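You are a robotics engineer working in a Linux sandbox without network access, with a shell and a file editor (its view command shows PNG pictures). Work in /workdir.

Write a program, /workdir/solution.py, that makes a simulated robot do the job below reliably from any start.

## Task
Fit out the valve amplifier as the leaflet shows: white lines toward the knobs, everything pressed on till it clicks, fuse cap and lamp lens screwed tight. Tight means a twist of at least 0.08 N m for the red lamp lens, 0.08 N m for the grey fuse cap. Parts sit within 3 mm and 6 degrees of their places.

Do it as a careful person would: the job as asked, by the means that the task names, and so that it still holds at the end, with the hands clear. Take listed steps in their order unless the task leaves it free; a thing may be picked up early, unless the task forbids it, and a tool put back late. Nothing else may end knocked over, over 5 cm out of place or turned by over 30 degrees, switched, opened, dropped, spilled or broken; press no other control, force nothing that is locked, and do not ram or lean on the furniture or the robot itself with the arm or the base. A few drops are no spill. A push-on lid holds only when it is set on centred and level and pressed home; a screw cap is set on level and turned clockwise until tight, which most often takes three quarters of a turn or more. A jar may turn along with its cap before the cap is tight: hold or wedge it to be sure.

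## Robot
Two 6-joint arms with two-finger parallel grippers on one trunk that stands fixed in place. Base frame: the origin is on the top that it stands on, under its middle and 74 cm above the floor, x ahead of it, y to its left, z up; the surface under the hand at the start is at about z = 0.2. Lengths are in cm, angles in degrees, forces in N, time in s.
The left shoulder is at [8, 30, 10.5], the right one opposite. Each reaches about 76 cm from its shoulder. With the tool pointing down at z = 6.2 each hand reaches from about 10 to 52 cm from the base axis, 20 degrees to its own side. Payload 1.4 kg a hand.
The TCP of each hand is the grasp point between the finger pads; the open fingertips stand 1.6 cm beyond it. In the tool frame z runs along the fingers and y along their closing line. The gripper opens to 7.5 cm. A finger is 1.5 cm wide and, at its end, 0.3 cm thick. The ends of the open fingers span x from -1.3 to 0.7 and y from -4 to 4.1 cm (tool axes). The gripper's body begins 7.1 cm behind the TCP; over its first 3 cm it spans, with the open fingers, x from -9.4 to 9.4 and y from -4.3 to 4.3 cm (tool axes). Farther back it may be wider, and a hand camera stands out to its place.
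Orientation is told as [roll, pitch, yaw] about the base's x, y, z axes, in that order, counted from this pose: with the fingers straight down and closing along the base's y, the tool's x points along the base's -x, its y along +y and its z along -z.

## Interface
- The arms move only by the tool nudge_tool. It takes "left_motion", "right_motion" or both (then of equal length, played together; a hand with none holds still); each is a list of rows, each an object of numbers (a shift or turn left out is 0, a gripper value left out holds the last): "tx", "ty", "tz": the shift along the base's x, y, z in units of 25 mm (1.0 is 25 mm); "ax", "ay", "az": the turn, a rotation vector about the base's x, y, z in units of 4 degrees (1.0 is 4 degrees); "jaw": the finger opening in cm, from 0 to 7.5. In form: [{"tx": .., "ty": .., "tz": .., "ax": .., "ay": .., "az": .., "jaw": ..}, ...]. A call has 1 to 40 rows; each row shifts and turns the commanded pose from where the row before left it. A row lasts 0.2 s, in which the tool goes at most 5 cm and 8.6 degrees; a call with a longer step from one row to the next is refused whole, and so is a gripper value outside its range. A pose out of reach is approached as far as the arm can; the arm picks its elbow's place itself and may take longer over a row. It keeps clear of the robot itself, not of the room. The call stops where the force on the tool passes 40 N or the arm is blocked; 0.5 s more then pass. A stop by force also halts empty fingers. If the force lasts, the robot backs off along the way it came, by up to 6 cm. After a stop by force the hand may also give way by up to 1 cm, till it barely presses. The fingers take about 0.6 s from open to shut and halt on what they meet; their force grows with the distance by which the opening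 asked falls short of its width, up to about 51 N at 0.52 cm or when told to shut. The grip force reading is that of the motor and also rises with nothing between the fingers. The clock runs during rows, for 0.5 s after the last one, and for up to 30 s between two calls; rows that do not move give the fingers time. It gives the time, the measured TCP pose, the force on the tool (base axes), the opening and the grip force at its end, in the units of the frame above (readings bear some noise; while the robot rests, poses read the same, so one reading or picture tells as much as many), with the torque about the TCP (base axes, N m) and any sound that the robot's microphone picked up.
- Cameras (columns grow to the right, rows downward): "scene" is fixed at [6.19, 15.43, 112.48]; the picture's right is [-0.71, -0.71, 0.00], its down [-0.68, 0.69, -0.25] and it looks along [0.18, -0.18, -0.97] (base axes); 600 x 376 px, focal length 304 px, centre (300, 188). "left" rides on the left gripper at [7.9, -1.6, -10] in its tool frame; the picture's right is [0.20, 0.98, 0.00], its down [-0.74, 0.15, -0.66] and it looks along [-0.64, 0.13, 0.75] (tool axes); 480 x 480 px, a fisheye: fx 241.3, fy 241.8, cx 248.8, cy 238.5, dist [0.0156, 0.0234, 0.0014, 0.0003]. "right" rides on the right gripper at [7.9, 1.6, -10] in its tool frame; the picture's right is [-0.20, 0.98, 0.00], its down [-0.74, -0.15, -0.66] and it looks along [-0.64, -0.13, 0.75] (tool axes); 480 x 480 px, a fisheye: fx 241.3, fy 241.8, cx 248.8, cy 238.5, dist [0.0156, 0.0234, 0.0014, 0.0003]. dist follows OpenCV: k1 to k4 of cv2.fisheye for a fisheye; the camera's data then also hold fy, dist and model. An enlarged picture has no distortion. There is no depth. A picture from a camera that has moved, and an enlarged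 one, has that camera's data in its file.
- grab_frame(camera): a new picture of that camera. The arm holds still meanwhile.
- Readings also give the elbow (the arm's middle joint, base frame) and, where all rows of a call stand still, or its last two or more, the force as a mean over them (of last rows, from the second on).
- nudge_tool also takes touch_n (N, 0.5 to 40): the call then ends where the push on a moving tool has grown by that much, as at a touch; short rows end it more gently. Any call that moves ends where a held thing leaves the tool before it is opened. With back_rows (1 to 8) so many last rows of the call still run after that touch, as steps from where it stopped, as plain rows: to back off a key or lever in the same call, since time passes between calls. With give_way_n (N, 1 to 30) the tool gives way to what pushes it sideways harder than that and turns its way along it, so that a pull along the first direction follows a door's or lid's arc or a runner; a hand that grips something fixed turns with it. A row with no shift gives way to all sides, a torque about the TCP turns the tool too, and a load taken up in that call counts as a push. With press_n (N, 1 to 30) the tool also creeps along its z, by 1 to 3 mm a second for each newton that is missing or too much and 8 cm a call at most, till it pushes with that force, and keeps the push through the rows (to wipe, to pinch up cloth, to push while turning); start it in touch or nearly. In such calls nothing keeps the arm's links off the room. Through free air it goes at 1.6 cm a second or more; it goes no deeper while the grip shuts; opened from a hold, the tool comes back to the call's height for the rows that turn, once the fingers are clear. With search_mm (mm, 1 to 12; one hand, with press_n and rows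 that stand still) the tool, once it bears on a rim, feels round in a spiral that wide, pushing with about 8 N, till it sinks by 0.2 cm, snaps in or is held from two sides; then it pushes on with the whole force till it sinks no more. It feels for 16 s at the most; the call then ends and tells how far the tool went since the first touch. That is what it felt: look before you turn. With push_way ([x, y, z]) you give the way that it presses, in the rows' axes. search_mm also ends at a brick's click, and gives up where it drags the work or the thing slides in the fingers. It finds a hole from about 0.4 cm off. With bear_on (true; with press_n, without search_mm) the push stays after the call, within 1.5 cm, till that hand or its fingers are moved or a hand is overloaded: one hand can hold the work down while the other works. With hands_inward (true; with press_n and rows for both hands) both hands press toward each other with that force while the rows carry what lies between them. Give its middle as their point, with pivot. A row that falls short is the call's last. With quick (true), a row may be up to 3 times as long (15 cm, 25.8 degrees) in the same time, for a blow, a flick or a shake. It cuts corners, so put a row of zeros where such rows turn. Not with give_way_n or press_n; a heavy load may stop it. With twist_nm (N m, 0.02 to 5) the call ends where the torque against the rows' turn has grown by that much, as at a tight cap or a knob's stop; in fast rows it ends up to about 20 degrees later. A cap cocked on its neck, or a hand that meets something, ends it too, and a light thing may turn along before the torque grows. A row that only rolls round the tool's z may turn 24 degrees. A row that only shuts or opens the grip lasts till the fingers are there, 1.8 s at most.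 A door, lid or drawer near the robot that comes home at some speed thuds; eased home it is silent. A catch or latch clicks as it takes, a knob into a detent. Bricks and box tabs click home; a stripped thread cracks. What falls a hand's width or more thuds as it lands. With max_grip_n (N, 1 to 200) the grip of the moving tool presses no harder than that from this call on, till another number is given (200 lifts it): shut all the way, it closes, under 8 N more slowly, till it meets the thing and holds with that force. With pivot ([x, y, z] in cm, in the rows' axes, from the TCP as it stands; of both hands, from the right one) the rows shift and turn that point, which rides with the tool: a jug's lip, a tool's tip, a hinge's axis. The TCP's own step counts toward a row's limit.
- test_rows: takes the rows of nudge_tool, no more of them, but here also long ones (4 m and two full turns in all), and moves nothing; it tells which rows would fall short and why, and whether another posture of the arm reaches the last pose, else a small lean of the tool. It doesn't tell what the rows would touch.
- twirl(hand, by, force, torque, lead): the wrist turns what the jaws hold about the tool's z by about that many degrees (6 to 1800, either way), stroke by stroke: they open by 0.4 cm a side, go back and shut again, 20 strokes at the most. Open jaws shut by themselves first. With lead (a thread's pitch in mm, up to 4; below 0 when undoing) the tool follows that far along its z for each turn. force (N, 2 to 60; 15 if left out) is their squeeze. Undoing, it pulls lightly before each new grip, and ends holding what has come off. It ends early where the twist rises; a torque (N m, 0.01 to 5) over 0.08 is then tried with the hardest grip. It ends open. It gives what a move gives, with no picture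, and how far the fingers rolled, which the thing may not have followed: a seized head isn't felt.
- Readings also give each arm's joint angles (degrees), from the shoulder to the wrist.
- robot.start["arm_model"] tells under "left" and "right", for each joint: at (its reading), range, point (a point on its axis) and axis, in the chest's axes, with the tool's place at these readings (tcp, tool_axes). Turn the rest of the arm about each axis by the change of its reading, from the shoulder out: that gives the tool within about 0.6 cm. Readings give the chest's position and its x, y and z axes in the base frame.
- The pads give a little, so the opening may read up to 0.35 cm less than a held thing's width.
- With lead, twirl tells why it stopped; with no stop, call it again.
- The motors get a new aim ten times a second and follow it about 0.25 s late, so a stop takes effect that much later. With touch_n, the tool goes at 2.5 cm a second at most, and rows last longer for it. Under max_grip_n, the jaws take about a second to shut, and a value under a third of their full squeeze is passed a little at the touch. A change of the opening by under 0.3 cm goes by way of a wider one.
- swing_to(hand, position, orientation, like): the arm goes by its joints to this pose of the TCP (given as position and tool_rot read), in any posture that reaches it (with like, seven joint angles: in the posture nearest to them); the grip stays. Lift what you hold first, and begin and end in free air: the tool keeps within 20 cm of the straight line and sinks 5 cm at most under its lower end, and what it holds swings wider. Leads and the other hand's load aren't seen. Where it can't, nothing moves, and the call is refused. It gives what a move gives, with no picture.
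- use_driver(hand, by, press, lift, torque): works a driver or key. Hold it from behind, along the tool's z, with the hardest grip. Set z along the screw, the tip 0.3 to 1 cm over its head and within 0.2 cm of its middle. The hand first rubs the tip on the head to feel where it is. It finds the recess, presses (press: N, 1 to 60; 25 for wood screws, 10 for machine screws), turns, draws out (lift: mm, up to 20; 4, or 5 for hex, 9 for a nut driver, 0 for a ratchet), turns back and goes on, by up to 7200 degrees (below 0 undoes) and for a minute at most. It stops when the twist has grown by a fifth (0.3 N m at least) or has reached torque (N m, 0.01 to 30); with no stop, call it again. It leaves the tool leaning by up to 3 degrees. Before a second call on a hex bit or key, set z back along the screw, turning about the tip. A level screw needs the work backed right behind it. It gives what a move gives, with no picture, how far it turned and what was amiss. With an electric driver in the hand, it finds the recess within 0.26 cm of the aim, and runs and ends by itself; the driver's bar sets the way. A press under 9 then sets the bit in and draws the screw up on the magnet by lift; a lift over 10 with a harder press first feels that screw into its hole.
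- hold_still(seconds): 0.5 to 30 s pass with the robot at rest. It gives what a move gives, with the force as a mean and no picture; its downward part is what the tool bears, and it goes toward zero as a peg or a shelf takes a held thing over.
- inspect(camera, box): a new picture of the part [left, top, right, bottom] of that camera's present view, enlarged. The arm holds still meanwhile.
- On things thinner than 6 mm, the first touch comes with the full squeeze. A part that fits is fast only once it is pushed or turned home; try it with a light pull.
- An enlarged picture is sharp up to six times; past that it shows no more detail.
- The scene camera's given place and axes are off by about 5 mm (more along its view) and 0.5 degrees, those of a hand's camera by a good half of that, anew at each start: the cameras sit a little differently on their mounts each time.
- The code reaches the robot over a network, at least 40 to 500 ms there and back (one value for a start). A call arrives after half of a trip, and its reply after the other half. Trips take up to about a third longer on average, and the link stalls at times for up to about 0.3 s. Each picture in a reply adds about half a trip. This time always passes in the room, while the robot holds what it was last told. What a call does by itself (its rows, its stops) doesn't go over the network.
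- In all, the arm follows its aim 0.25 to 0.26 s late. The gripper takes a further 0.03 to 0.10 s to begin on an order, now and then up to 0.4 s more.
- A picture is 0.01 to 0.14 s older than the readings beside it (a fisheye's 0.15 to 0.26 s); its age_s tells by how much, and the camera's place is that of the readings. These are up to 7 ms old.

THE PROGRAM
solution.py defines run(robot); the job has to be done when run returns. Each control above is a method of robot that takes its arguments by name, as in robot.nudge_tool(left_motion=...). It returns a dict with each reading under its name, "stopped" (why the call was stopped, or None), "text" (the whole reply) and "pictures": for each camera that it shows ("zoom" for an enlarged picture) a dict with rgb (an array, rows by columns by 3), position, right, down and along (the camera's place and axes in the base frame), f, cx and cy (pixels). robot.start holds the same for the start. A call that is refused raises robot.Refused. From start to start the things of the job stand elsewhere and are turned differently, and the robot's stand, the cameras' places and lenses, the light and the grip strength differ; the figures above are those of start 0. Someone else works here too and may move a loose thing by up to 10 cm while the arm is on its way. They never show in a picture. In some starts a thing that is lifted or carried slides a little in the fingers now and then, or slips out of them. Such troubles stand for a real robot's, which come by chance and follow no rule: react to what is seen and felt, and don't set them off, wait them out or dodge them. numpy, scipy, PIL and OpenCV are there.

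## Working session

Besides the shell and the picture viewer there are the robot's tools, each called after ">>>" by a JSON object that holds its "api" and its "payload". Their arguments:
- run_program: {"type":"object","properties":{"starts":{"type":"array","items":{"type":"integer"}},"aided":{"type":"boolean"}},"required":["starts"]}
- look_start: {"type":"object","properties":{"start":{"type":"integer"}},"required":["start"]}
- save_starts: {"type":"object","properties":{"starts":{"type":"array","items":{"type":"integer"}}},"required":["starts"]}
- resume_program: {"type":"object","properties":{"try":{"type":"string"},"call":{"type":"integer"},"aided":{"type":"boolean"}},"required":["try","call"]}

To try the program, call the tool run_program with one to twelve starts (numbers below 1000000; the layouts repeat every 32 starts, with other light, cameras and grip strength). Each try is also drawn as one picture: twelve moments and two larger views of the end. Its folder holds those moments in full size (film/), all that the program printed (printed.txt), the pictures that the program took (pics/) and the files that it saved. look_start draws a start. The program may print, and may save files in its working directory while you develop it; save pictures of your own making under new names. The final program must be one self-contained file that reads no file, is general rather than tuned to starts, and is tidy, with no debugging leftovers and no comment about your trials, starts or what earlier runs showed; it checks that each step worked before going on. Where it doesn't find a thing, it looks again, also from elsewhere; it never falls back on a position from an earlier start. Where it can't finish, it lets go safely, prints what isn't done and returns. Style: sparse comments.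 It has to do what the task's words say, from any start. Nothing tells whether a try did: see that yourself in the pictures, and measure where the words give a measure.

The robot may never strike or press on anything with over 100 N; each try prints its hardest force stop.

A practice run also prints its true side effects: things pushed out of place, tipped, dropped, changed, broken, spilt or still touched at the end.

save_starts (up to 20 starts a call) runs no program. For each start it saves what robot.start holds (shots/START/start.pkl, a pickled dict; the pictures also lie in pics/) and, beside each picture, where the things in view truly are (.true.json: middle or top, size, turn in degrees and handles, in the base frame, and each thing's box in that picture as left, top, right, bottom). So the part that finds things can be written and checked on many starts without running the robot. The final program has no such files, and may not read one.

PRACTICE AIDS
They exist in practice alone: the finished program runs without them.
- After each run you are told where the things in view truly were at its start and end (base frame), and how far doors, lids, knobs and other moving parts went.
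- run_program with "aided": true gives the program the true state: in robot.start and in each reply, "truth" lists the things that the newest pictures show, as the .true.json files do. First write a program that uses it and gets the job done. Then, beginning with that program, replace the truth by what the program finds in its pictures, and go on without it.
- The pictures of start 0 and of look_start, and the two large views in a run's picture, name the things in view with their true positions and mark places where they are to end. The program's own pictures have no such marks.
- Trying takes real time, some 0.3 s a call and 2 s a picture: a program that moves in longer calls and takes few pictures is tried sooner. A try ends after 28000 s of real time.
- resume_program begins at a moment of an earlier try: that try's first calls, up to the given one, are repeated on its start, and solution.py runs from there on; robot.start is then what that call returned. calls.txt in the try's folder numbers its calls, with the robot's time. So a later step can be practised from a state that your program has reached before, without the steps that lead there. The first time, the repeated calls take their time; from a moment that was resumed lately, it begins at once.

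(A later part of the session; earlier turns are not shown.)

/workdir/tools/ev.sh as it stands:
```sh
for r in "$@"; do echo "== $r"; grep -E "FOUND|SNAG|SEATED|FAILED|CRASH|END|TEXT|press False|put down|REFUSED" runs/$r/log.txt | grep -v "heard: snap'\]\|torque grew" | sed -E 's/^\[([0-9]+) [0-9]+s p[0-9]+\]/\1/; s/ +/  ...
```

>>> {"api": "run_program", "payload": {"starts": [160,161,162,163,164,165,166,167,168,169,170,171], "aided": true}}

```text
start 160: the program ran to its end; ended at 1726 s after 997 calls; force stops 0; side effects: none; picture: runs/037_start160/film.png
truly, at the start (base frame, cm): blue can capacitor middle [38.2, 21.9, 5.0], turned -84.0 degrees; blue can capacitor middle [51.7, 32.7, 4.5], turned 86.0 degrees; small red valve middle [6.1, 15.2, 3.9], turned -58.0 degrees; small red valve middle [51.8, 17.1, 3.9], turned 12.0 degrees; screening can middle [30.7, -36.5, 4.4], turned -101.0 degrees; screening can middle [33.2, -43.3, 4.4], turned 143.0 degrees; big brown valve middle [39.1, 29.9, 2.1], turned 94.0 degrees; big brown valve middle [55.9, 23.9, 2.0], turned 92.0 degrees; tall black valve middle [44.6, 15.5, 5.6], turned -106.0 degrees; grey fuse cap middle [47.2, -32.2, 1.3], turned -137.0 degrees; red lamp lens middle [19.3, -16.1, 1.0], turned -24.0 degrees; big cream knob middle [40.5, -40.6, 1.2], turned 43.0 degrees; small black knob middle [23.6, -28.0, 1.2], turned -17.0 degrees; small black knob middle [41.6, -31.0, 1.2], turned 4.0 degrees; clamp bridge middle [39.0, 39.5, 0.6], turned -93.0 degrees; white disc clamp middle [32.0, 37.0, 1.0], turned 90.0 degrees
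truly, at the end (base frame, cm): white cartridge fuse middle [28.2, -19.7, 7.9], turned 59.0 degrees; blue can capacitor middle [42.8, -4.5, 10.8], turned -90.0 degrees; blue can capacitor middle [42.8, -10.5, 10.8], turned -90.0 degrees; small red valve middle [35.8, 5.1, 10.3], turned -90.0 degrees; screening can middle [35.8, -0.9, 10.5], turned -31.0 degrees; screening can middle [35.8, 5.1, 10.5], turned -137.0 degrees; big brown valve middle [35.8, -7.3, 12.2], turned -90.0 degrees; big brown valve middle [35.8, -13.9, 12.2], turned -90.0 degrees; tall black valve middle [35.8, -20.1, 11.4], turned -90.0 degrees; grey fuse cap middle [28.2, -19.7, 8.8], turned -139.0 degrees; red lamp lens middle [28.2, -13.7, 7.3], turned 66.0 degrees; big cream knob middle [28.2, 4.3, 7.6], turned 84.0 degrees; small black knob middle [28.2, -7.5, 7.6], turned 6.0 degrees; small black knob middle [28.2, -1.9, 7.6], turned 22.0 degrees; green plug middle [10.7, -61.7, 0.8], turned 90.0 degrees; green plug middle [10.7, -65.3, 0.8], turned 90.0 degrees

start 161: the program ran to its end; ended at 2349 s after 1324 calls; force stops 0; side effects: none; picture: runs/037_start161/film.png
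truly, at the start (base frame, cm): blue can capacitor middle [45.7, 22.5, 2.7], turned -3.0 degrees; blue can capacitor middle [58.0, 14.1, 1.7], turned 126.0 degrees; small red valve middle [37.9, 21.7, 2.6], turned 15.0 degrees; small red valve middle [16.4, -8.3, 3.9], turned 59.0 degrees; screening can middle [33.6, -34.2, 4.4], turned -171.0 degrees; screening can middle [52.8, -51.7, 4.3], turned 138.0 degrees; big brown valve middle [51.9, 18.9, 2.0], turned -179.0 degrees; big brown valve middle [38.2, 10.5, 6.4], turned -99.0 degrees; tall black valve middle [23.5, 24.8, 1.8], turned 82.0 degrees; grey fuse cap middle [49.9, -41.1, 1.3], turned -60.0 degrees; red lamp lens middle [24.0, -43.5, 1.1], turned 118.0 degrees; big cream knob middle [34.8, -51.8, 1.2], turned 27.0 degrees; small black knob middle [28.0, -37.8, 1.2], turned -15.0 degrees; small black knob middle [44.6, -41.2, 1.2], turned 111.0 degrees; black test lead middle [20.1, -54.5, 0.4]; clamp bridge middle [39.0, 34.5, 0.6], turned -93.0 degrees
truly, at the end (base frame, cm): white cartridge fuse middle [28.2, -24.7, 7.9], turned 32.0 degrees; blue can capacitor middle [45.9, 23.1, 2.6], turned -46.0 degrees; blue can capacitor middle [42.8, -9.5, 10.8], turned -88.0 degrees; small red valve middle [35.8, -5.9, 10.3], turned -87.0 degrees; small red valve middle [35.8, 0.1, 10.3], turned -91.0 degrees; screening can middle [35.8, 0.1, 10.5], turned -120.0 degrees; screening can middle [35.8, -5.9, 10.5], turned -162.0 degrees; big brown valve middle [64.7, 15.7, 2.0], turned 154.0 degrees; big brown valve middle [35.8, -12.3, 12.2], turned -90.0 degrees; tall black valve middle [35.8, -25.1, 11.4], turned -90.0 degrees; grey fuse cap middle [28.2, -24.7, 8.8], turned -41.0 degrees; red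 lamp lens middle [28.2, -18.7, 7.3], turned -154.0 degrees; big cream knob middle [28.2, -0.7, 7.6], turned 97.0 degrees; small black knob middle [28.2, -12.5, 7.6], turned 100.0 degrees; small black knob middle [28.2, -6.9, 7.6], turned 149.0 degrees; blue plug middle [10.7, -63.3, 0.8], turned 90.0 degrees

start 162: the program ran to its end; ended at 1798 s after 996 calls; force stops 0; side effects: none; picture: runs/037_start162/film.png
truly, at the start (base frame, cm): white cartridge fuse middle [25.4, 20.5, 1.8], turned 90.0 degrees; blue can capacitor middle [21.6, 37.4, 1.9], turned -2.0 degrees; blue can capacitor middle [4.5, 16.5, 4.5], turned -34.0 degrees; small red valve middle [60.5, 27.0, 3.9], turned 157.0 degrees; small red valve middle [10.9, -4.4, 3.9], turned 120.0 degrees; screening can middle [13.2, -17.8, 4.3], turned 21.0 degrees; screening can middle [40.0, -23.4, 4.4], turned 80.0 degrees; big brown valve middle [34.4, 33.1, 2.0], turned 87.0 degrees; big brown valve middle [49.7, 32.6, 2.0], turned -73.0 degrees; tall black valve middle [44.6, 20.5, 5.6], turned -106.0 degrees; red lamp lens middle [34.1, -22.6, 1.1], turned -179.0 degrees; big cream knob middle [41.9, -35.1, 1.2], turned -172.0 degrees; small black knob middle [51.3, -35.0, 1.1], turned -7.0 degrees; small black knob middle [49.3, -14.9, 1.2], turned 3.0 degrees; white disc clamp middle [32.0, 42.0, 1.0], turned 90.0 degrees; clamp bridge middle [39.0, 44.5, 0.6], turned -93.0 degrees
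truly, at the end (base frame, cm): white cartridge fuse middle [28.1, -14.7, 7.9], turned 49.0 degrees; blue can capacitor middle [42.8, -5.5, 10.8], turned -90.0 degrees; blue can capacitor middle [42.8, 0.5, 10.8], turned -90.0 degrees; small red valve middle [35.8, 10.1, 10.3], turned -89.0 degrees; screening can middle [35.8, 4.1, 10.5], turned 91.0 degrees; screening can middle [35.8, 10.1, 10.5], turned 141.0 degrees; big brown valve middle [35.8, -8.9, 12.2], turned -89.0 degrees; big brown valve middle [35.8, -2.3, 12.2], turned -89.0 degrees; tall black valve middle [35.8, -15.1, 11.4], turned -91.0 degrees; grey fuse cap middle [28.2, -14.7, 8.8], turned -46.0 degrees; red lamp lens middle [28.2, -8.7, 7.3], turned -29.0 degrees; big cream knob middle [28.2, 9.3, 7.6], turned -163.0 degrees; small black knob middle [28.2, 3.1, 7.6], turned 63.0 degrees; small black knob middle [28.2, -2.5, 7.6], turned 39.0 degrees; grey gear middle [25.0, 51.2, 0.9], turned 90.0 degrees; white gear middle [25.0, 44.5, 0.9], turned 90.0 degrees

start 163: the program ran to its end; ended at 1760 s after 1013 calls; force stops 0; side effects: none; picture: runs/037_start163/film.png
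truly, at the start (base frame, cm): blue can capacitor middle [38.2, 16.9, 5.0], turned -84.0 degrees; blue can capacitor middle [39.3, 24.6, 4.6], turned 31.0 degrees; small red valve middle [33.0, 24.9, 4.1], turned 31.0 degrees; small red valve middle [15.0, 15.5, 3.9], turned -95.0 degrees; screening can middle [13.1, -38.0, 4.3], turned -66.0 degrees; screening can middle [49.8, -40.5, 4.4], turned 7.0 degrees; big brown valve middle [58.9, 20.8, 2.0], turned 83.0 degrees; big brown valve middle [13.0, 6.6, 2.0], turned -4.0 degrees; tall black valve middle [53.3, 12.3, 1.7], turned 97.0 degrees; grey fuse cap middle [43.9, -39.4, 1.3], turned 149.0 degrees; red lamp lens middle [14.8, -27.9, 1.0], turned 11.0 degrees; big cream knob middle [44.3, -56.0, 1.0], turned -157.0 degrees; small black knob middle [10.5, -12.6, 1.0], turned 26.0 degrees; small black knob middle [35.0, -41.2, 1.2], turned 84.0 degrees; black test lead middle [20.1, -54.5, 0.4]; clamp bridge middle [39.0, 34.5, 0.6], turned -93.0 degrees
truly, at the end (base frame, cm): white cartridge fuse middle [28.1, -24.7, 7.9], turned 19.0 degrees; blue can capacitor middle [42.8, -9.5, 10.8], turned -90.0 degrees; blue can capacitor middle [42.8, -15.5, 10.8], turned -88.0 degrees; small red valve middle [35.8, 0.1, 10.3], turned -89.0 degrees; small red valve middle [35.8, -5.9, 10.3], turned -91.0 degrees; screening can middle [13.1, -38.0, 4.3], turned -66.0 degrees; screening can middle [35.8, 0.1, 10.5], turned 57.0 degrees; big brown valve middle [35.8, -18.9, 12.2], turned -90.0 degrees; big brown valve middle [35.8, -12.3, 12.2], turned -91.0 degrees; tall black valve middle [35.8, -25.1, 11.4], turned -90.0 degrees; grey fuse cap middle [28.2, -24.7, 8.8], turned 179.0 degrees; red lamp lens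 middle [28.2, -18.7, 7.3], turned 90.0 degrees; big cream knob middle [28.2, -0.7, 7.6], turned -98.0 degrees; small black knob middle [28.2, -12.5, 7.6], turned 45.0 degrees; small black knob middle [28.2, -6.9, 7.6], turned 140.0 degrees; green plug middle [10.7, -70.3, 0.8], turned 90.0 degrees

start 164: the program ran to its end; ended at 1612 s after 992 calls; force stops 0; side effects: none; picture: runs/037_start164/film.png
truly, at the start (base frame, cm): blue can capacitor middle [12.4, 10.8, 4.5], turned -63.0 degrees; blue can capacitor middle [12.7, 21.2, 4.5], turned -131.0 degrees; small red valve middle [17.8, 15.1, 3.9], turned -90.0 degrees; small red valve middle [16.9, -0.4, 3.9], turned -11.0 degrees; screening can middle [41.2, -53.0, 4.3], turned 178.0 degrees; screening can middle [20.5, -42.3, 4.4], turned 85.0 degrees; big brown valve middle [33.4, 22.9, 2.0], turned -87.0 degrees; big brown valve middle [38.2, 10.5, 6.4], turned -99.0 degrees; tall black valve middle [55.0, 21.0, 1.6], turned -70.0 degrees; grey fuse cap middle [16.1, -11.0, 1.2], turned 98.0 degrees; red lamp lens middle [46.9, -52.3, 1.0], turned 71.0 degrees; big cream knob middle [29.9, -34.0, 1.2], turned 164.0 degrees; small black knob middle [41.6, -33.9, 1.2], turned 5.0 degrees; small black knob middle [49.4, -28.3, 1.2], turned -63.0 degrees; clamp bridge middle [39.0, 34.5, 0.6], turned -93.0 degrees; front bezel middle [46.0, 34.5, 1.6], turned -88.0 degrees
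truly, at the end (base frame, cm): white cartridge fuse middle [28.1, -24.7, 7.9], turned 59.0 degrees; blue can capacitor middle [42.8, -9.5, 10.8], turned -90.0 degrees; blue can capacitor middle [42.8, -15.5, 10.8], turned -90.0 degrees; small red valve middle [35.8, -5.9, 10.3], turned -90.0 degrees; small red valve middle [35.8, 0.1, 10.3], turned -90.0 degrees; screening can middle [35.8, 0.1, 10.5], turned -62.0 degrees; screening can middle [35.8, -5.9, 10.5], turned -145.0 degrees; big brown valve middle [35.8, -18.9, 12.2], turned -89.0 degrees; big brown valve middle [35.8, -12.3, 12.2], turned -90.0 degrees; tall black valve middle [35.8, -25.1, 11.4], turned -91.0 degrees; grey fuse cap middle [28.2, -24.7, 8.8], turned 67.0 degrees; red lamp lens middle [28.2, -18.7, 7.3], turned -118.0 degrees; big cream knob middle [28.2, -0.7, 7.6], turned -76.0 degrees; small black knob middle [28.2, -6.9, 7.6], turned 96.0 degrees; small black knob middle [28.2, -12.5, 7.6], turned -72.0 degrees; blue plug middle [10.7, -63.3, 0.8], turned 90.0 degrees

start 165: the program ran to its end; ended at 1721 s after 971 calls; force stops 0; side effects: none; picture: runs/037_start165/film.png
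truly, at the start (base frame, cm): white cartridge fuse middle [25.4, 25.5, 1.8], turned 90.0 degrees; blue can capacitor middle [33.3, 42.9, 1.9], turned 176.0 degrees; blue can capacitor middle [17.7, -2.1, 4.5], turned -45.0 degrees; small red valve middle [15.8, 9.9, 3.9], turned 29.0 degrees; small red valve middle [9.8, 14.3, 3.9], turned 24.0 degrees; screening can middle [57.4, -25.0, 4.3], turned 87.0 degrees; screening can middle [9.3, -10.2, 4.3], turned -156.0 degrees; big brown valve middle [50.5, 37.1, 2.0], turned -122.0 degrees; big brown valve middle [44.0, 46.2, 2.1], turned 158.0 degrees; tall black valve middle [27.3, 40.3, 1.8], turned -48.0 degrees; grey fuse cap middle [22.6, -22.9, 1.3], turned 72.0 degrees; red lamp lens middle [34.6, -32.0, 1.1], turned 145.0 degrees; big cream knob middle [40.6, -24.8, 1.2], turned -44.0 degrees; small black knob middle [11.4, -15.5, 1.0], turned 176.0 degrees; small black knob middle [32.0, -20.3, 1.2], turned 74.0 degrees; white gear middle [25.0, 49.5, 0.9], turned 90.0 degrees
truly, at the end (base frame, cm): blue can capacitor middle [42.8, -0.5, 10.8], turned -90.0 degrees; blue can capacitor middle [42.8, 5.5, 10.8], turned -89.0 degrees; small red valve middle [35.8, 15.1, 10.3], turned -89.0 degrees; small red valve middle [35.8, 9.1, 10.3], turned -89.0 degrees; screening can middle [35.8, 9.1, 10.5], turned 117.0 degrees; screening can middle [35.8, 15.1, 10.5], turned -95.0 degrees; big brown valve middle [35.8, 2.7, 12.2], turned -90.0 degrees; big brown valve middle [35.8, -3.9, 12.2], turned -88.0 degrees; tall black valve middle [35.8, -10.1, 11.4], turned -89.0 degrees; grey fuse cap middle [28.2, -9.7, 8.8], turned 115.0 degrees; red lamp lens middle [28.2, -3.7, 7.3], turned -124.0 degrees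; big cream knob middle [28.2, 14.3, 7.6], turned 6.0 degrees; small black knob middle [28.2, 2.5, 7.6], turned -144.0 degrees; small black knob middle [28.2, 8.1, 7.6], turned 125.0 degrees; test supply middle [25.0, -62.8, 3.0], turned -90.0 degrees; green plug middle [10.7, -55.3, 0.8], turned 90.0 degrees

start 166: the program ran to its end; ended at 1497 s after 949 calls; force stops 0; side effects: none; picture: runs/037_start166/film.png
truly, at the start (base frame, cm): blue can capacitor middle [16.6, -13.6, 4.5], turned -25.0 degrees; blue can capacitor middle [5.6, -11.7, 4.5], turned -108.0 degrees; small red valve middle [30.9, 12.5, 3.9], turned 59.0 degrees; small red valve middle [12.8, 0.1, 3.9], turned -5.0 degrees; screening can middle [29.5, -63.3, 4.4], turned 117.0 degrees; screening can middle [57.2, -60.1, 4.3], turned 11.0 degrees; big brown valve middle [44.6, 6.9, 6.4], turned -78.0 degrees; big brown valve middle [54.2, 9.2, 2.0], turned -45.0 degrees; tall black valve middle [44.1, 12.9, 1.6], turned 89.0 degrees; grey fuse cap middle [48.7, -50.2, 1.3], turned 13.0 degrees; red lamp lens middle [13.0, -54.5, 1.0], turned -13.0 degrees; big cream knob middle [36.1, -52.3, 1.2], turned 72.0 degrees; small black knob middle [13.1, -23.9, 1.0], turned 84.0 degrees; small black knob middle [14.3, -35.2, 1.0], turned -118.0 degrees; clamp bridge middle [39.0, 24.5, 0.6], turned -93.0 degrees; front bezel middle [46.0, 24.5, 1.6], turned -88.0 degrees
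truly, at the end (base frame, cm): white cartridge fuse middle [28.2, -34.8, 7.9], turned -20.0 degrees; blue can capacitor middle [42.9, -19.7, 10.8], turned -91.0 degrees; blue can capacitor middle [42.9, -25.7, 10.8], turned -90.0 degrees; small red valve middle [35.9, -10.0, 10.3], turned -91.0 degrees; small red valve middle [35.9, -16.0, 10.3], turned -90.0 degrees; screening can middle [35.9, -10.0, 10.5], turned -163.0 degrees; screening can middle [35.9, -16.0, 10.5], turned 61.0 degrees; big brown valve middle [35.9, -22.4, 12.2], turned -90.0 degrees; big brown valve middle [35.8, -29.0, 12.2], turned -91.0 degrees; tall black valve middle [35.8, -35.2, 11.4], turned -90.0 degrees; grey fuse cap middle [28.2, -34.8, 8.8], turned 12.0 degrees; red lamp lens middle [28.2, -28.8, 7.3], turned -22.0 degrees; big cream knob middle [28.3, -10.8, 7.6], turned 130.0 degrees; small black knob middle [28.3, -22.6, 7.6], turned 134.0 degrees; small black knob middle [28.3, -17.0, 7.6], turned -128.0 degrees; black plug middle [10.7, -62.7, 0.8], turned 90.0 degrees

start 167: the program ran to its end; ended at 1594 s after 977 calls; force stops 0; side effects: none; picture: runs/037_start167/film.png
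truly, at the start (base frame, cm): white cartridge fuse middle [25.4, 20.5, 1.8], turned 90.0 degrees; blue can capacitor middle [17.7, 34.0, 4.5], turned -157.0 degrees; blue can capacitor middle [32.2, 15.7, 4.7], turned 1.0 degrees; small red valve middle [51.7, 32.1, 3.9], turned 81.0 degrees; small red valve middle [32.2, 32.5, 3.9], turned -136.0 degrees; screening can middle [34.0, -32.9, 4.4], turned 130.0 degrees; screening can middle [45.4, -32.4, 4.4], turned -74.0 degrees; big brown valve middle [41.8, 34.6, 2.1], turned -91.0 degrees; big brown valve middle [38.2, 20.5, 6.4], turned -99.0 degrees; tall black valve middle [9.6, 14.0, 1.6], turned -108.0 degrees; grey fuse cap middle [24.1, -26.1, 1.3], turned -104.0 degrees; red lamp lens middle [58.8, -29.0, 1.0], turned -30.0 degrees; big cream knob middle [40.6, -39.1, 1.0], turned -70.0 degrees; small black knob middle [25.5, -38.7, 1.2], turned -158.0 degrees; small black knob middle [44.8, -24.3, 1.2], turned 2.0 degrees; white disc clamp middle [32.0, 42.0, 1.0], turned 90.0 degrees
truly, at the end (base frame, cm): white cartridge fuse middle [28.2, -14.7, 7.9], turned 58.0 degrees; blue can capacitor middle [42.8, -5.5, 10.8], turned -90.0 degrees; blue can capacitor middle [42.8, 0.5, 10.8], turned -90.0 degrees; small red valve middle [35.8, 4.1, 10.3], turned -90.0 degrees; screening can middle [35.8, 4.1, 10.5], turned -160.0 degrees; screening can middle [35.8, 10.1, 10.5], turned -14.0 degrees; big brown valve middle [35.8, -8.9, 12.2], turned -91.0 degrees; big brown valve middle [35.8, -2.3, 12.2], turned -92.0 degrees; tall black valve middle [35.8, -15.1, 11.4], turned -89.0 degrees; grey fuse cap middle [28.2, -14.7, 8.8], turned -132.0 degrees; red lamp lens middle [28.2, -8.7, 7.3],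 turned -50.0 degrees; big cream knob middle [28.2, 9.3, 7.6], turned -22.0 degrees; small black knob middle [28.2, -2.5, 7.6], turned -9.0 degrees; small black knob middle [28.2, 3.1, 7.6], turned 22.0 degrees; grey gear middle [25.0, 51.2, 0.9], turned 90.0 degrees; white gear middle [25.0, 44.5, 0.9], turned 90.0 degrees

start 168: the program ran to its end; ended at 1763 s after 860 calls; force stops 0; side effects: none; picture: runs/037_start168/film.png
truly, at the start (base frame, cm): white cartridge fuse middle [25.4, 20.5, 1.8], turned 90.0 degrees; blue can capacitor middle [12.7, 11.2, 4.5], turned 15.0 degrees; blue can capacitor middle [31.8, 20.5, 5.0], turned -72.0 degrees; small red valve middle [53.2, 22.1, 3.9], turned 167.0 degrees; small red valve middle [35.2, 34.2, 4.1], turned -101.0 degrees; screening can middle [21.8, -31.7, 4.4], turned 157.0 degrees; screening can middle [59.6, -30.3, 4.3], turned -30.0 degrees; big brown valve middle [44.6, 26.9, 6.4], turned -78.0 degrees; big brown valve middle [43.2, 34.5, 2.5], turned 165.0 degrees; tall black valve middle [28.1, 38.1, 1.8], turned -7.0 degrees; grey fuse cap middle [18.5, -10.5, 1.2], turned 7.0 degrees; big cream knob middle [29.1, -22.5, 1.2], turned 124.0 degrees; small black knob middle [39.7, -30.6, 1.2], turned 111.0 degrees; small black knob middle [11.2, -12.3, 1.0], turned -180.0 degrees; clamp bridge middle [39.1, 44.5, 0.6], turned -94.0 degrees; front bezel middle [46.0, 44.5, 1.6], turned -87.0 degrees
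truly, at the end (base frame, cm): white cartridge fuse middle [28.2, -14.7, 7.9], turned 58.0 degrees; blue can capacitor middle [42.8, -5.5, 10.8], turned -90.0 degrees; blue can capacitor middle [42.8, 0.5, 10.8], turned -90.0 degrees; small red valve middle [35.8, 4.1, 10.3], turned -88.0 degrees; small red valve middle [35.8, 10.1, 10.3], turned -89.0 degrees; screening can middle [35.8, 4.1, 10.5], turned 167.0 degrees; screening can middle [35.8, 10.1, 10.5], turned -30.0 degrees; big brown valve middle [35.8, -2.3, 12.2], turned -90.0 degrees; big brown valve middle [35.8, -8.9, 12.2], turned -89.0 degrees; tall black valve middle [35.8, -15.1, 11.4], turned -91.0 degrees; grey fuse cap middle [28.2, -14.7, 8.8], turned -5.0 degrees; red lamp lens middle [28.2, -8.7, 7.3], turned -35.0 degrees; big cream knob middle [28.2, 9.3, 7.6], turned 124.0 degrees; small black knob middle [28.2, 3.1, 7.6], turned -178.0 degrees; small black knob middle [28.2, -2.5, 7.6], turned -171.0 degrees; grey gear middle [25.0, 51.2, 0.9], turned 90.0 degrees

start 169: the program ran to its end; ended at 2110 s after 1022 calls; force stops 0; side effects: none; picture: runs/037_start169/film.png
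truly, at the start (base frame, cm): blue can capacitor middle [12.2, 0.6, 4.5], turned -13.0 degrees; blue can capacitor middle [31.8, 0.5, 5.0], turned -72.0 degrees; small red valve middle [25.6, 7.0, 4.5], turned -135.0 degrees; small red valve middle [11.0, -5.6, 3.9], turned 107.0 degrees; screening can middle [17.1, -32.7, 4.3], turned 0.0 degrees; screening can middle [40.5, -63.5, 4.3], turned -122.0 degrees; big brown valve middle [38.4, 12.4, 2.0], turned 102.0 degrees; big brown valve middle [59.9, 11.0, 2.0], turned -2.0 degrees; tall black valve middle [15.4, -21.6, 1.6], turned -160.0 degrees; grey fuse cap middle [41.0, -53.0, 1.3], turned 88.0 degrees; red lamp lens middle [27.0, -53.4, 1.1], turned -167.0 degrees; big cream knob middle [34.0, -50.7, 1.2], turned -144.0 degrees; small black knob middle [43.9, -48.2, 1.2], turned -143.0 degrees; small black knob middle [38.5, -43.9, 1.2], turned 168.0 degrees; clamp bridge middle [39.0, 24.5, 0.6], turned -93.0 degrees; front bezel middle [46.0, 24.5, 1.6], turned -88.0 degrees
truly, at the end (base frame, cm): white cartridge fuse middle [28.2, -34.8, 7.9], turned 49.0 degrees; blue can capacitor middle [42.8, -25.6, 10.8], turned -89.0 degrees; blue can capacitor middle [42.8, -19.6, 10.8], turned -89.0 degrees; small red valve middle [35.8, -9.9, 10.3], turned -89.0 degrees; small red valve middle [35.8, -15.9, 10.3], turned -92.0 degrees; screening can middle [35.8, -15.9, 10.5], turned 40.0 degrees; screening can middle [35.8, -9.9, 10.5], turned -41.0 degrees; big brown valve middle [35.8, -22.3, 12.2], turned -90.0 degrees; big brown valve middle [35.8, -28.9, 12.2], turned -90.0 degrees; tall black valve middle [35.8, -35.1, 11.4], turned -91.0 degrees; grey fuse cap middle [28.2, -34.7, 8.8],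 turned 90.0 degrees; red lamp lens middle [28.2, -28.7, 7.3], turned -55.0 degrees; big cream knob middle [28.2, -10.7, 7.6], turned -75.0 degrees; small black knob middle [28.2, -16.9, 7.6], turned -94.0 degrees; small black knob middle [28.2, -22.5, 7.6], turned -101.0 degrees; black plug middle [10.7, -62.7, 0.8], turned 90.0 degrees

start 170: the program ran to its end; ended at 2114 s after 1181 calls; force stops 0; side effects: none; picture: runs/037_start170/film.png
truly, at the start (base frame, cm): white cartridge fuse middle [25.4, 25.5, 1.8], turned 90.0 degrees; blue can capacitor middle [17.4, 33.5, 4.5], turned -113.0 degrees; blue can capacitor middle [16.3, 3.6, 4.5], turned 154.0 degrees; small red valve middle [24.6, 37.9, 1.5], turned -96.0 degrees; small red valve middle [31.9, 32.0, 4.5], turned 83.0 degrees; screening can middle [26.2, -28.9, 4.4], turned 128.0 degrees; screening can middle [56.0, -30.6, 4.3], turned -122.0 degrees; big brown valve middle [54.6, 33.7, 2.0], turned -58.0 degrees; big brown valve middle [36.8, 39.6, 2.1], turned 110.0 degrees; tall black valve middle [16.6, 24.7, 1.7], turned 107.0 degrees; grey fuse cap middle [29.2, -16.3, 1.3], turned -175.0 degrees; red lamp lens middle [8.2, -0.5, 1.0], turned 0.0 degrees; big cream knob middle [42.9, -23.9, 1.2], turned -178.0 degrees; small black knob middle [35.0, -25.1, 1.2], turned -34.0 degrees; small black knob middle [20.1, -20.6, 1.2], turned 21.0 degrees; white disc clamp middle [32.0, 47.0, 1.0], turned 90.0 degrees
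truly, at the end (base frame, cm): white cartridge fuse middle [28.2, -9.7, 7.9], turned 121.0 degrees; blue can capacitor middle [42.8, -0.5, 10.8], turned -90.0 degrees; blue can capacitor middle [42.8, 5.5, 10.8], turned -90.0 degrees; small red valve middle [24.6, 37.9, 1.5], turned -96.0 degrees; small red valve middle [35.8, 15.1, 10.3], turned -90.0 degrees; screening can middle [35.8, 15.1, 10.5], turned 171.0 degrees; screening can middle [56.0, -30.6, 4.3], turned -122.0 degrees; big brown valve middle [35.8, -3.9, 12.2], turned -89.0 degrees; big brown valve middle [35.8, 2.7, 12.2], turned -90.0 degrees; tall black valve middle [35.8, -10.1, 11.4], turned -89.0 degrees; grey fuse cap middle [28.2, -9.7, 8.8], turned 137.0 degrees; red lamp lens middle [28.2, -3.7, 7.3], turned -86.0 degrees; big cream knob middle [28.2, 14.3, 7.6], turned -128.0 degrees; small black knob middle [28.2, 8.1, 7.6], turned 17.0 degrees; small black knob middle [28.2, 2.5, 7.6], turned 20.0 degrees; test supply middle [25.0, -62.8, 3.0], turned -90.0 degrees

start 171: the program ran to its end; ended at 1602 s after 974 calls; force stops 0; side effects: none; picture: runs/037_start171/film.png
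truly, at the start (base frame, cm): white cartridge fuse middle [25.4, 15.5, 1.8], turned 90.0 degrees; blue can capacitor middle [20.6, 19.6, 4.6], turned 89.0 degrees; blue can capacitor middle [17.3, -7.3, 4.5], turned -130.0 degrees; small red valve middle [35.7, 29.3, 4.1], turned 5.0 degrees; small red valve middle [54.8, 22.8, 3.9], turned -71.0 degrees; screening can middle [14.6, -28.0, 4.3], turned 64.0 degrees; screening can middle [41.9, -40.8, 4.4], turned 133.0 degrees; big brown valve middle [43.6, 27.8, 2.0], turned 89.0 degrees; big brown valve middle [15.4, 28.4, 2.0], turned -12.0 degrees; tall black valve middle [9.5, 12.6, 1.6], turned 128.0 degrees; grey fuse cap middle [40.2, -32.8, 1.3], turned -48.0 degrees; red lamp lens middle [34.1, -41.8, 1.1], turned -45.0 degrees; big cream knob middle [34.3, -27.4, 1.2], turned 174.0 degrees; small black knob middle [57.7, -43.9, 1.0], turned 142.0 degrees; small black knob middle [32.9, -34.7, 1.2], turned 5.0 degrees; clamp bridge middle [39.0, 39.5, 0.6], turned -93.0 degrees
truly, at the end (base frame, cm): white cartridge fuse middle [28.1, -19.7, 7.9], turned 61.0 degrees; blue can capacitor middle [42.8, -4.5, 10.8], turned -90.0 degrees; blue can capacitor middle [42.8, -10.5, 10.8], turned -90.0 degrees; screening can middle [35.8, -0.9, 10.5], turned 93.0 degrees; screening can middle [35.8, 5.1, 10.5], turned -160.0 degrees; big brown valve middle [35.8, -7.3, 12.2], turned -89.0 degrees; big brown valve middle [35.8, -13.9, 12.2], turned -91.0 degrees; tall black valve middle [35.8, -20.1, 11.4], turned -90.0 degrees; grey fuse cap middle [28.2, -19.7, 8.8], turned -41.0 degrees; red lamp lens middle [28.2, -13.7, 7.3], turned 65.0 degrees; big cream knob middle [28.2, 4.3, 7.6], turned -30.0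 degrees; small black knob middle [28.2, -7.5, 7.6], turned 173.0 degrees; small black knob middle [28.2, -1.9, 7.6], turned 32.0 degrees; blue plug middle [10.7, -58.3, 0.8], turned 90.0 degrees; green plug middle [10.7, -61.7, 0.8], turned 90.0 degrees; blue plug middle [10.7, -54.7, 0.8], turned 90.0 degrees
```

```bash
cd /workdir; N=14 W=190 sh tools/ev.sh 037_start160 037_start161 037_start162 037_start163 037_start164 037_start165 037_start166 037_start167 037_start168 037_start169 037_start170 037_start171
```

```text
== 037_start160
107 FOUND f?
124 FOUND
445 put down B[-25.1 20.4 2.1]L-30
546 put down B[-25.1 20.6 2.1]L-29
588  stopped in row 10 (left hand): it sank and bears again, or is held from two sides
738 SEATED lens [.0 .0 .0] yaw tilt 0 fitted False
840 SEATED cap [.0 .0 .0] yaw tilt 0 fitted False
893 SNAG the big cream knob is not where it was @ persist:2356 <lambda>:2592 fit:2365 fetch:2269 pick:2007
904 FOUND
956 SEATED k [.0 -.1 .0] yaw tilt 0 fitted True
997 END [] cpu76 real2408
== 037_start161
127 FOUND C?
142 FOUND C?
196 FOUND C?
224 put down C[-25.2 24.4 1.9]L-29
239  stopped in row 9 (right hand): the held thing left the tool
239 SNAG the right arm was stopped on its way @ persist:2356 <lambda>:2592 fit:2367 insert:2182 offer:2136 reach:1601 go:1438 travel:838
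254 FOUND C?
409 FOUND C?
453 FOUND C?
490 FOUND C?
490 FAILED 1 no blue capacitor is to be seen
604 SEATED r [.0 .0 .0] yaw 3.0 tilt 0 fitted True
715  stopped in row 5 (left hand): the held thing left the tool
734 SNAG no place to put the big brown valve down @ persist:2356 <lambda>:2592 fit:2367 insert:2184 put_down:2068
== 037_start162
120 FOUND
158 put down can[-16.9 5.4 4.3]
158 SNAG the small black knob is not where it was @ persist:2356 <lambda>:2391 rake:2306
171 FOUND
330  stopped in row 10 (left hand): it sank and bears again, or is held from two sides
455 put down B[-25.1 12.4 2.1]L-60
542  stopped in row 10 (left hand): it sank and bears again, or is held from two sides
698 SEATED f [-.1 .0 .0] yaw tilt 0 fitted True
739 SEATED lens [.0 .0 .0] yaw tilt 0 fitted False
811 SNAG the grey fuse cap is not where it was @ persist:2356 <lambda>:2592 fit:2365 fetch:2269 pick:2021
829 FOUND
867 SEATED cap [.0 .0 .0] yaw tilt 0 fitted False
969 SEATED k [.0 -.1 .0] yaw tilt 0 fitted True
996 END [] cpu74 real2413
== 037_start163
104 FOUND
305 TEXT test_rows None ['left hand would fall short: row 5, 6 (row 5: the arm would meet the other arm; short by 0.7 cm and 0.0 degrees; another posture of the arm reaches the last pose)']
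305 SNAG the left arm would come too near the robot's body @ persist:2356 <lambda>:2592 fit:2365 fetch:2269 pick:2012 vet:785
309 TEXT test_rows None ["right hand would fall short: row 9 (row 9: the arm would meet the robot's body; short by 1.2 cm and 2.0 degrees; no clear posture reaches the last pose from here)"]
309 SNAG the right arm would come too near the robot's body @ persist:2356 <lambda>:2592 fit:2365 fetch:2269 pick:2000 reach:1601 go:1438 travel:836 vet:785
311 TEXT test_rows None ["right hand would fall short: row 12 (row 12: the arm would meet the robot's body; short by 1.4 cm and 4.0 degrees; no clear posture reaches the last pose from here)
311 SNAG the right arm would come too near the robot's body @ persist:2356 <lambda>:2592 fit:2365 fetch:2269 pick:2000 reach:1601 go:1438 travel:836 vet:785
313 TEXT test_rows None ["right hand would fall short: row 9 (row 9: the arm would meet the robot's body; short by 0.6 cm and 1.0 degrees; no clear posture reaches the last pose from here; i
313 SNAG the right arm would come too near the robot's body @ persist:2356 <lambda>:2592 fit:2365 fetch:2269 pick:2000 reach:1601 go:1438 travel:836 vet:785
315 TEXT test_rows None ["right hand would fall short: row 12 (row 12: the arm would meet the robot's body; short by 1.4 cm and 4.0 degrees; no clear posture reaches the last pose from here)
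315 SNAG the right arm would come too near the robot's body @ persist:2356 <lambda>:2592 fit:2365 fetch:2269 pick:2000 reach:1601 go:1438 travel:836 vet:785
317 TEXT test_rows None ["right hand would fall short: row 9 (row 9: the arm would meet the robot's body; short by 0.6 cm and 1.0 degrees; no clear posture reaches the last pose from here; i
317 SNAG the right arm would come too near the robot's body @ persist:2356 <lambda>:2592 fit:2365 fetch:2269 pick:2000 reach:1601 go:1438 travel:836 vet:785
319 TEXT test_rows None ["right hand would fall short: row 12 (row 12: the arm would meet the robot's body; short by 1.4 cm and 4.0 degrees; no clear posture reaches the last pose from here)
== 037_start164
112 FOUND
154 put down can[-17.1 17.6 4.3]
154 SNAG the small black knob is not where it was @ persist:2356 <lambda>:2391 rake:2306
166 FOUND
558  stopped in row 10 (left hand): it sank and bears again, or is held from two sides
646 SEATED f [-.1 .0 .0] yaw tilt 0 fitted True
651 SNAG the red lamp lens is not where it was @ persist:2356 <lambda>:2592 fit:2365 fetch:2269 pick:2007
664 FOUND
712 SEATED lens [.0 .0 .0] yaw tilt 0 fitted False
851 SEATED cap [.0 .0 .0] yaw tilt 0 fitted False
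957 SEATED k [.0 -.1 .0] yaw tilt 0 fitted True
992 END [] cpu72 real2100
== 037_start165
124 FOUND
182 put down C[-17.3 37.7 1.9]L90
497 put down B[-25.2 -11.6 2.1]L0
670 SEATED f [.0 .1 .0] yaw tilt 0 fitted True
706 SEATED lens [.0 .0 .0] yaw tilt 0 fitted False
798 press False dip:0.49 dip:0.40 2:0.44 3:0.42 4:0.38 4:0.37
828 SEATED cap [.0 .0 .0] yaw tilt 0 fitted False
934 SEATED k [.0 -.1 .0] yaw tilt 0 fitted True
971 END [] cpu77 real2293
== 037_start166
113 FOUND
153 SEATED C [.1 -.2 .0] yaw -1.0 tilt 0 fitted True
185 SEATED C [.0 -.2 .0] yaw 0.0 tilt 0 fitted True
221 SEATED r [.1 -.1 .0] yaw -1.0 tilt 0 fitted True
251 SEATED r [.1 -.1 .0] yaw 0.0 tilt 0 fitted True
284 SEATED can [.1 -.1 .0] yaw tilt 0 fitted True
317 SEATED can [.1 -.1 .0] yaw tilt 0 fitted True
350 SEATED B [.1 -.1 .0] yaw 0.0 tilt 0 fitted True
416 SEATED B [.0 -.1 .0] yaw -1.0 tilt 0 fitted True
441 put down T[-21.2 36.4 1.8]L-30
514 SEATED T [.0 -.1 .0] yaw 0.0 tilt 0 fitted True
550 SEATED f [.0 -.1 .0] yaw tilt 0 fitted True
601 SEATED lens [.0 -.1 .0] yaw tilt 0 fitted False
788 SEATED cap [.0 -.1 .0] yaw tilt 0 fitted False
== 037_start167
107 FOUND
262  stopped in row 10 (left hand): it sank and bears again, or is held from two sides
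472  stopped in row 10 (left hand): it sank and bears again, or is held from two sides
524 put down T[-1.4 -33.9 1.8]L-121
533 SNAG the tall black valve is not where it was @ persist:2356 <lambda>:2592 fit:2365 fetch:2269 pick:2007
547 FOUND
738 SEATED lens [.0 .0 .0] yaw tilt 0 fitted False
834 SEATED cap [.0 .0 .0] yaw tilt 0 fitted False
948 SEATED k [.0 -.1 .0] yaw tilt 0 fitted True
977 END [] cpu78 real2103
== 037_start168
114 FOUND T[-7.1 39.2 1.8]L870.0 ERR[-.2 -1.4 -.1]
382 put down B[-24.9 -3.6 2.1]L0
453 SNAG out of the left arm's reach @ persist:2356 <lambda>:2592 fit:2367 insert:2195 let_go:2047 withdraw:2054 glide:861 line:846
473 put down T[-20.9 12.5 1.8]L59
611 SEATED lens [.0 .0 .0] yaw tilt 0 fitted False
709 SEATED cap [.0 .0 .0] yaw tilt 0 fitted False
827 SEATED k [.0 -.1 .0] yaw tilt 0 fitted True
860 END [] cpu67 real2115
== 037_start169
110 FOUND f?
128 FOUND
159 SEATED C [.0 -.1 .0] yaw 1.0 tilt 0 fitted True
188 SEATED C [.0 -.1 .0] yaw 1.0 tilt 0 fitted True
346 put down B[-21.3 32.4 2.1]L-30
442 put down B[-21.1 32.3 2.1]L29
678 SEATED f [-.1 -.1 .0] yaw tilt 0 fitted True
706 SEATED lens [.0 .0 .0] yaw tilt 0 fitted False
892 SEATED cap [.0 .0 .0] yaw tilt 0 fitted False
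1022 END [] cpu87 real2919
== 037_start170
128 FOUND r? lens[-8.7 35.5 1.0]0.0 ERR[18.1 38.5 .0]
146 FOUND r?
196 FOUND r?
266  stopped in row 10 (left hand): it sank and bears again, or is held from two sides
381 FOUND r?
431 FOUND r?
481 FOUND r?
481 FAILED 3 no small red valve is to be seen
537 put down B[-25.0 8.4 2.1]L0
646 put down B[-25.0 -11.8 2.1]L0
824 SNAG the red lamp lens is not where it was @ persist:2356 <lambda>:2592 fit:2365 fetch:2257 study:1940
848 FOUND lens?
887 FOUND
895 SNAG the red lamp lens is not where it was @ persist:2356 <lambda>:2592 fit:2365 fetch:2269 pick:2007
== 037_start171
106 FOUND f?
122 FOUND
152  stopped in row 10 (left hand): it sank and bears again, or is held from two sides
387 put down B[-25.1 .4 2.1]L0
465  None ["left hand : row 1 (row 1: the arm would meet the robot's body; short by 0.9 cm and 3.0 degrees)"]
489  stopped in row 10 (left hand): it sank and bears again, or is held from two sides
700 SEATED f [-.1 .0 .0] yaw tilt 0 fitted True
739 SEATED lens [.0 .0 .0] yaw tilt 0 fitted False
834 SEATED cap [.0 .0 .0] yaw tilt 0 fitted False
941 SEATED k [.0 -.1 .0] yaw tilt 0 fitted True
974 END [] cpu79 real2137
```

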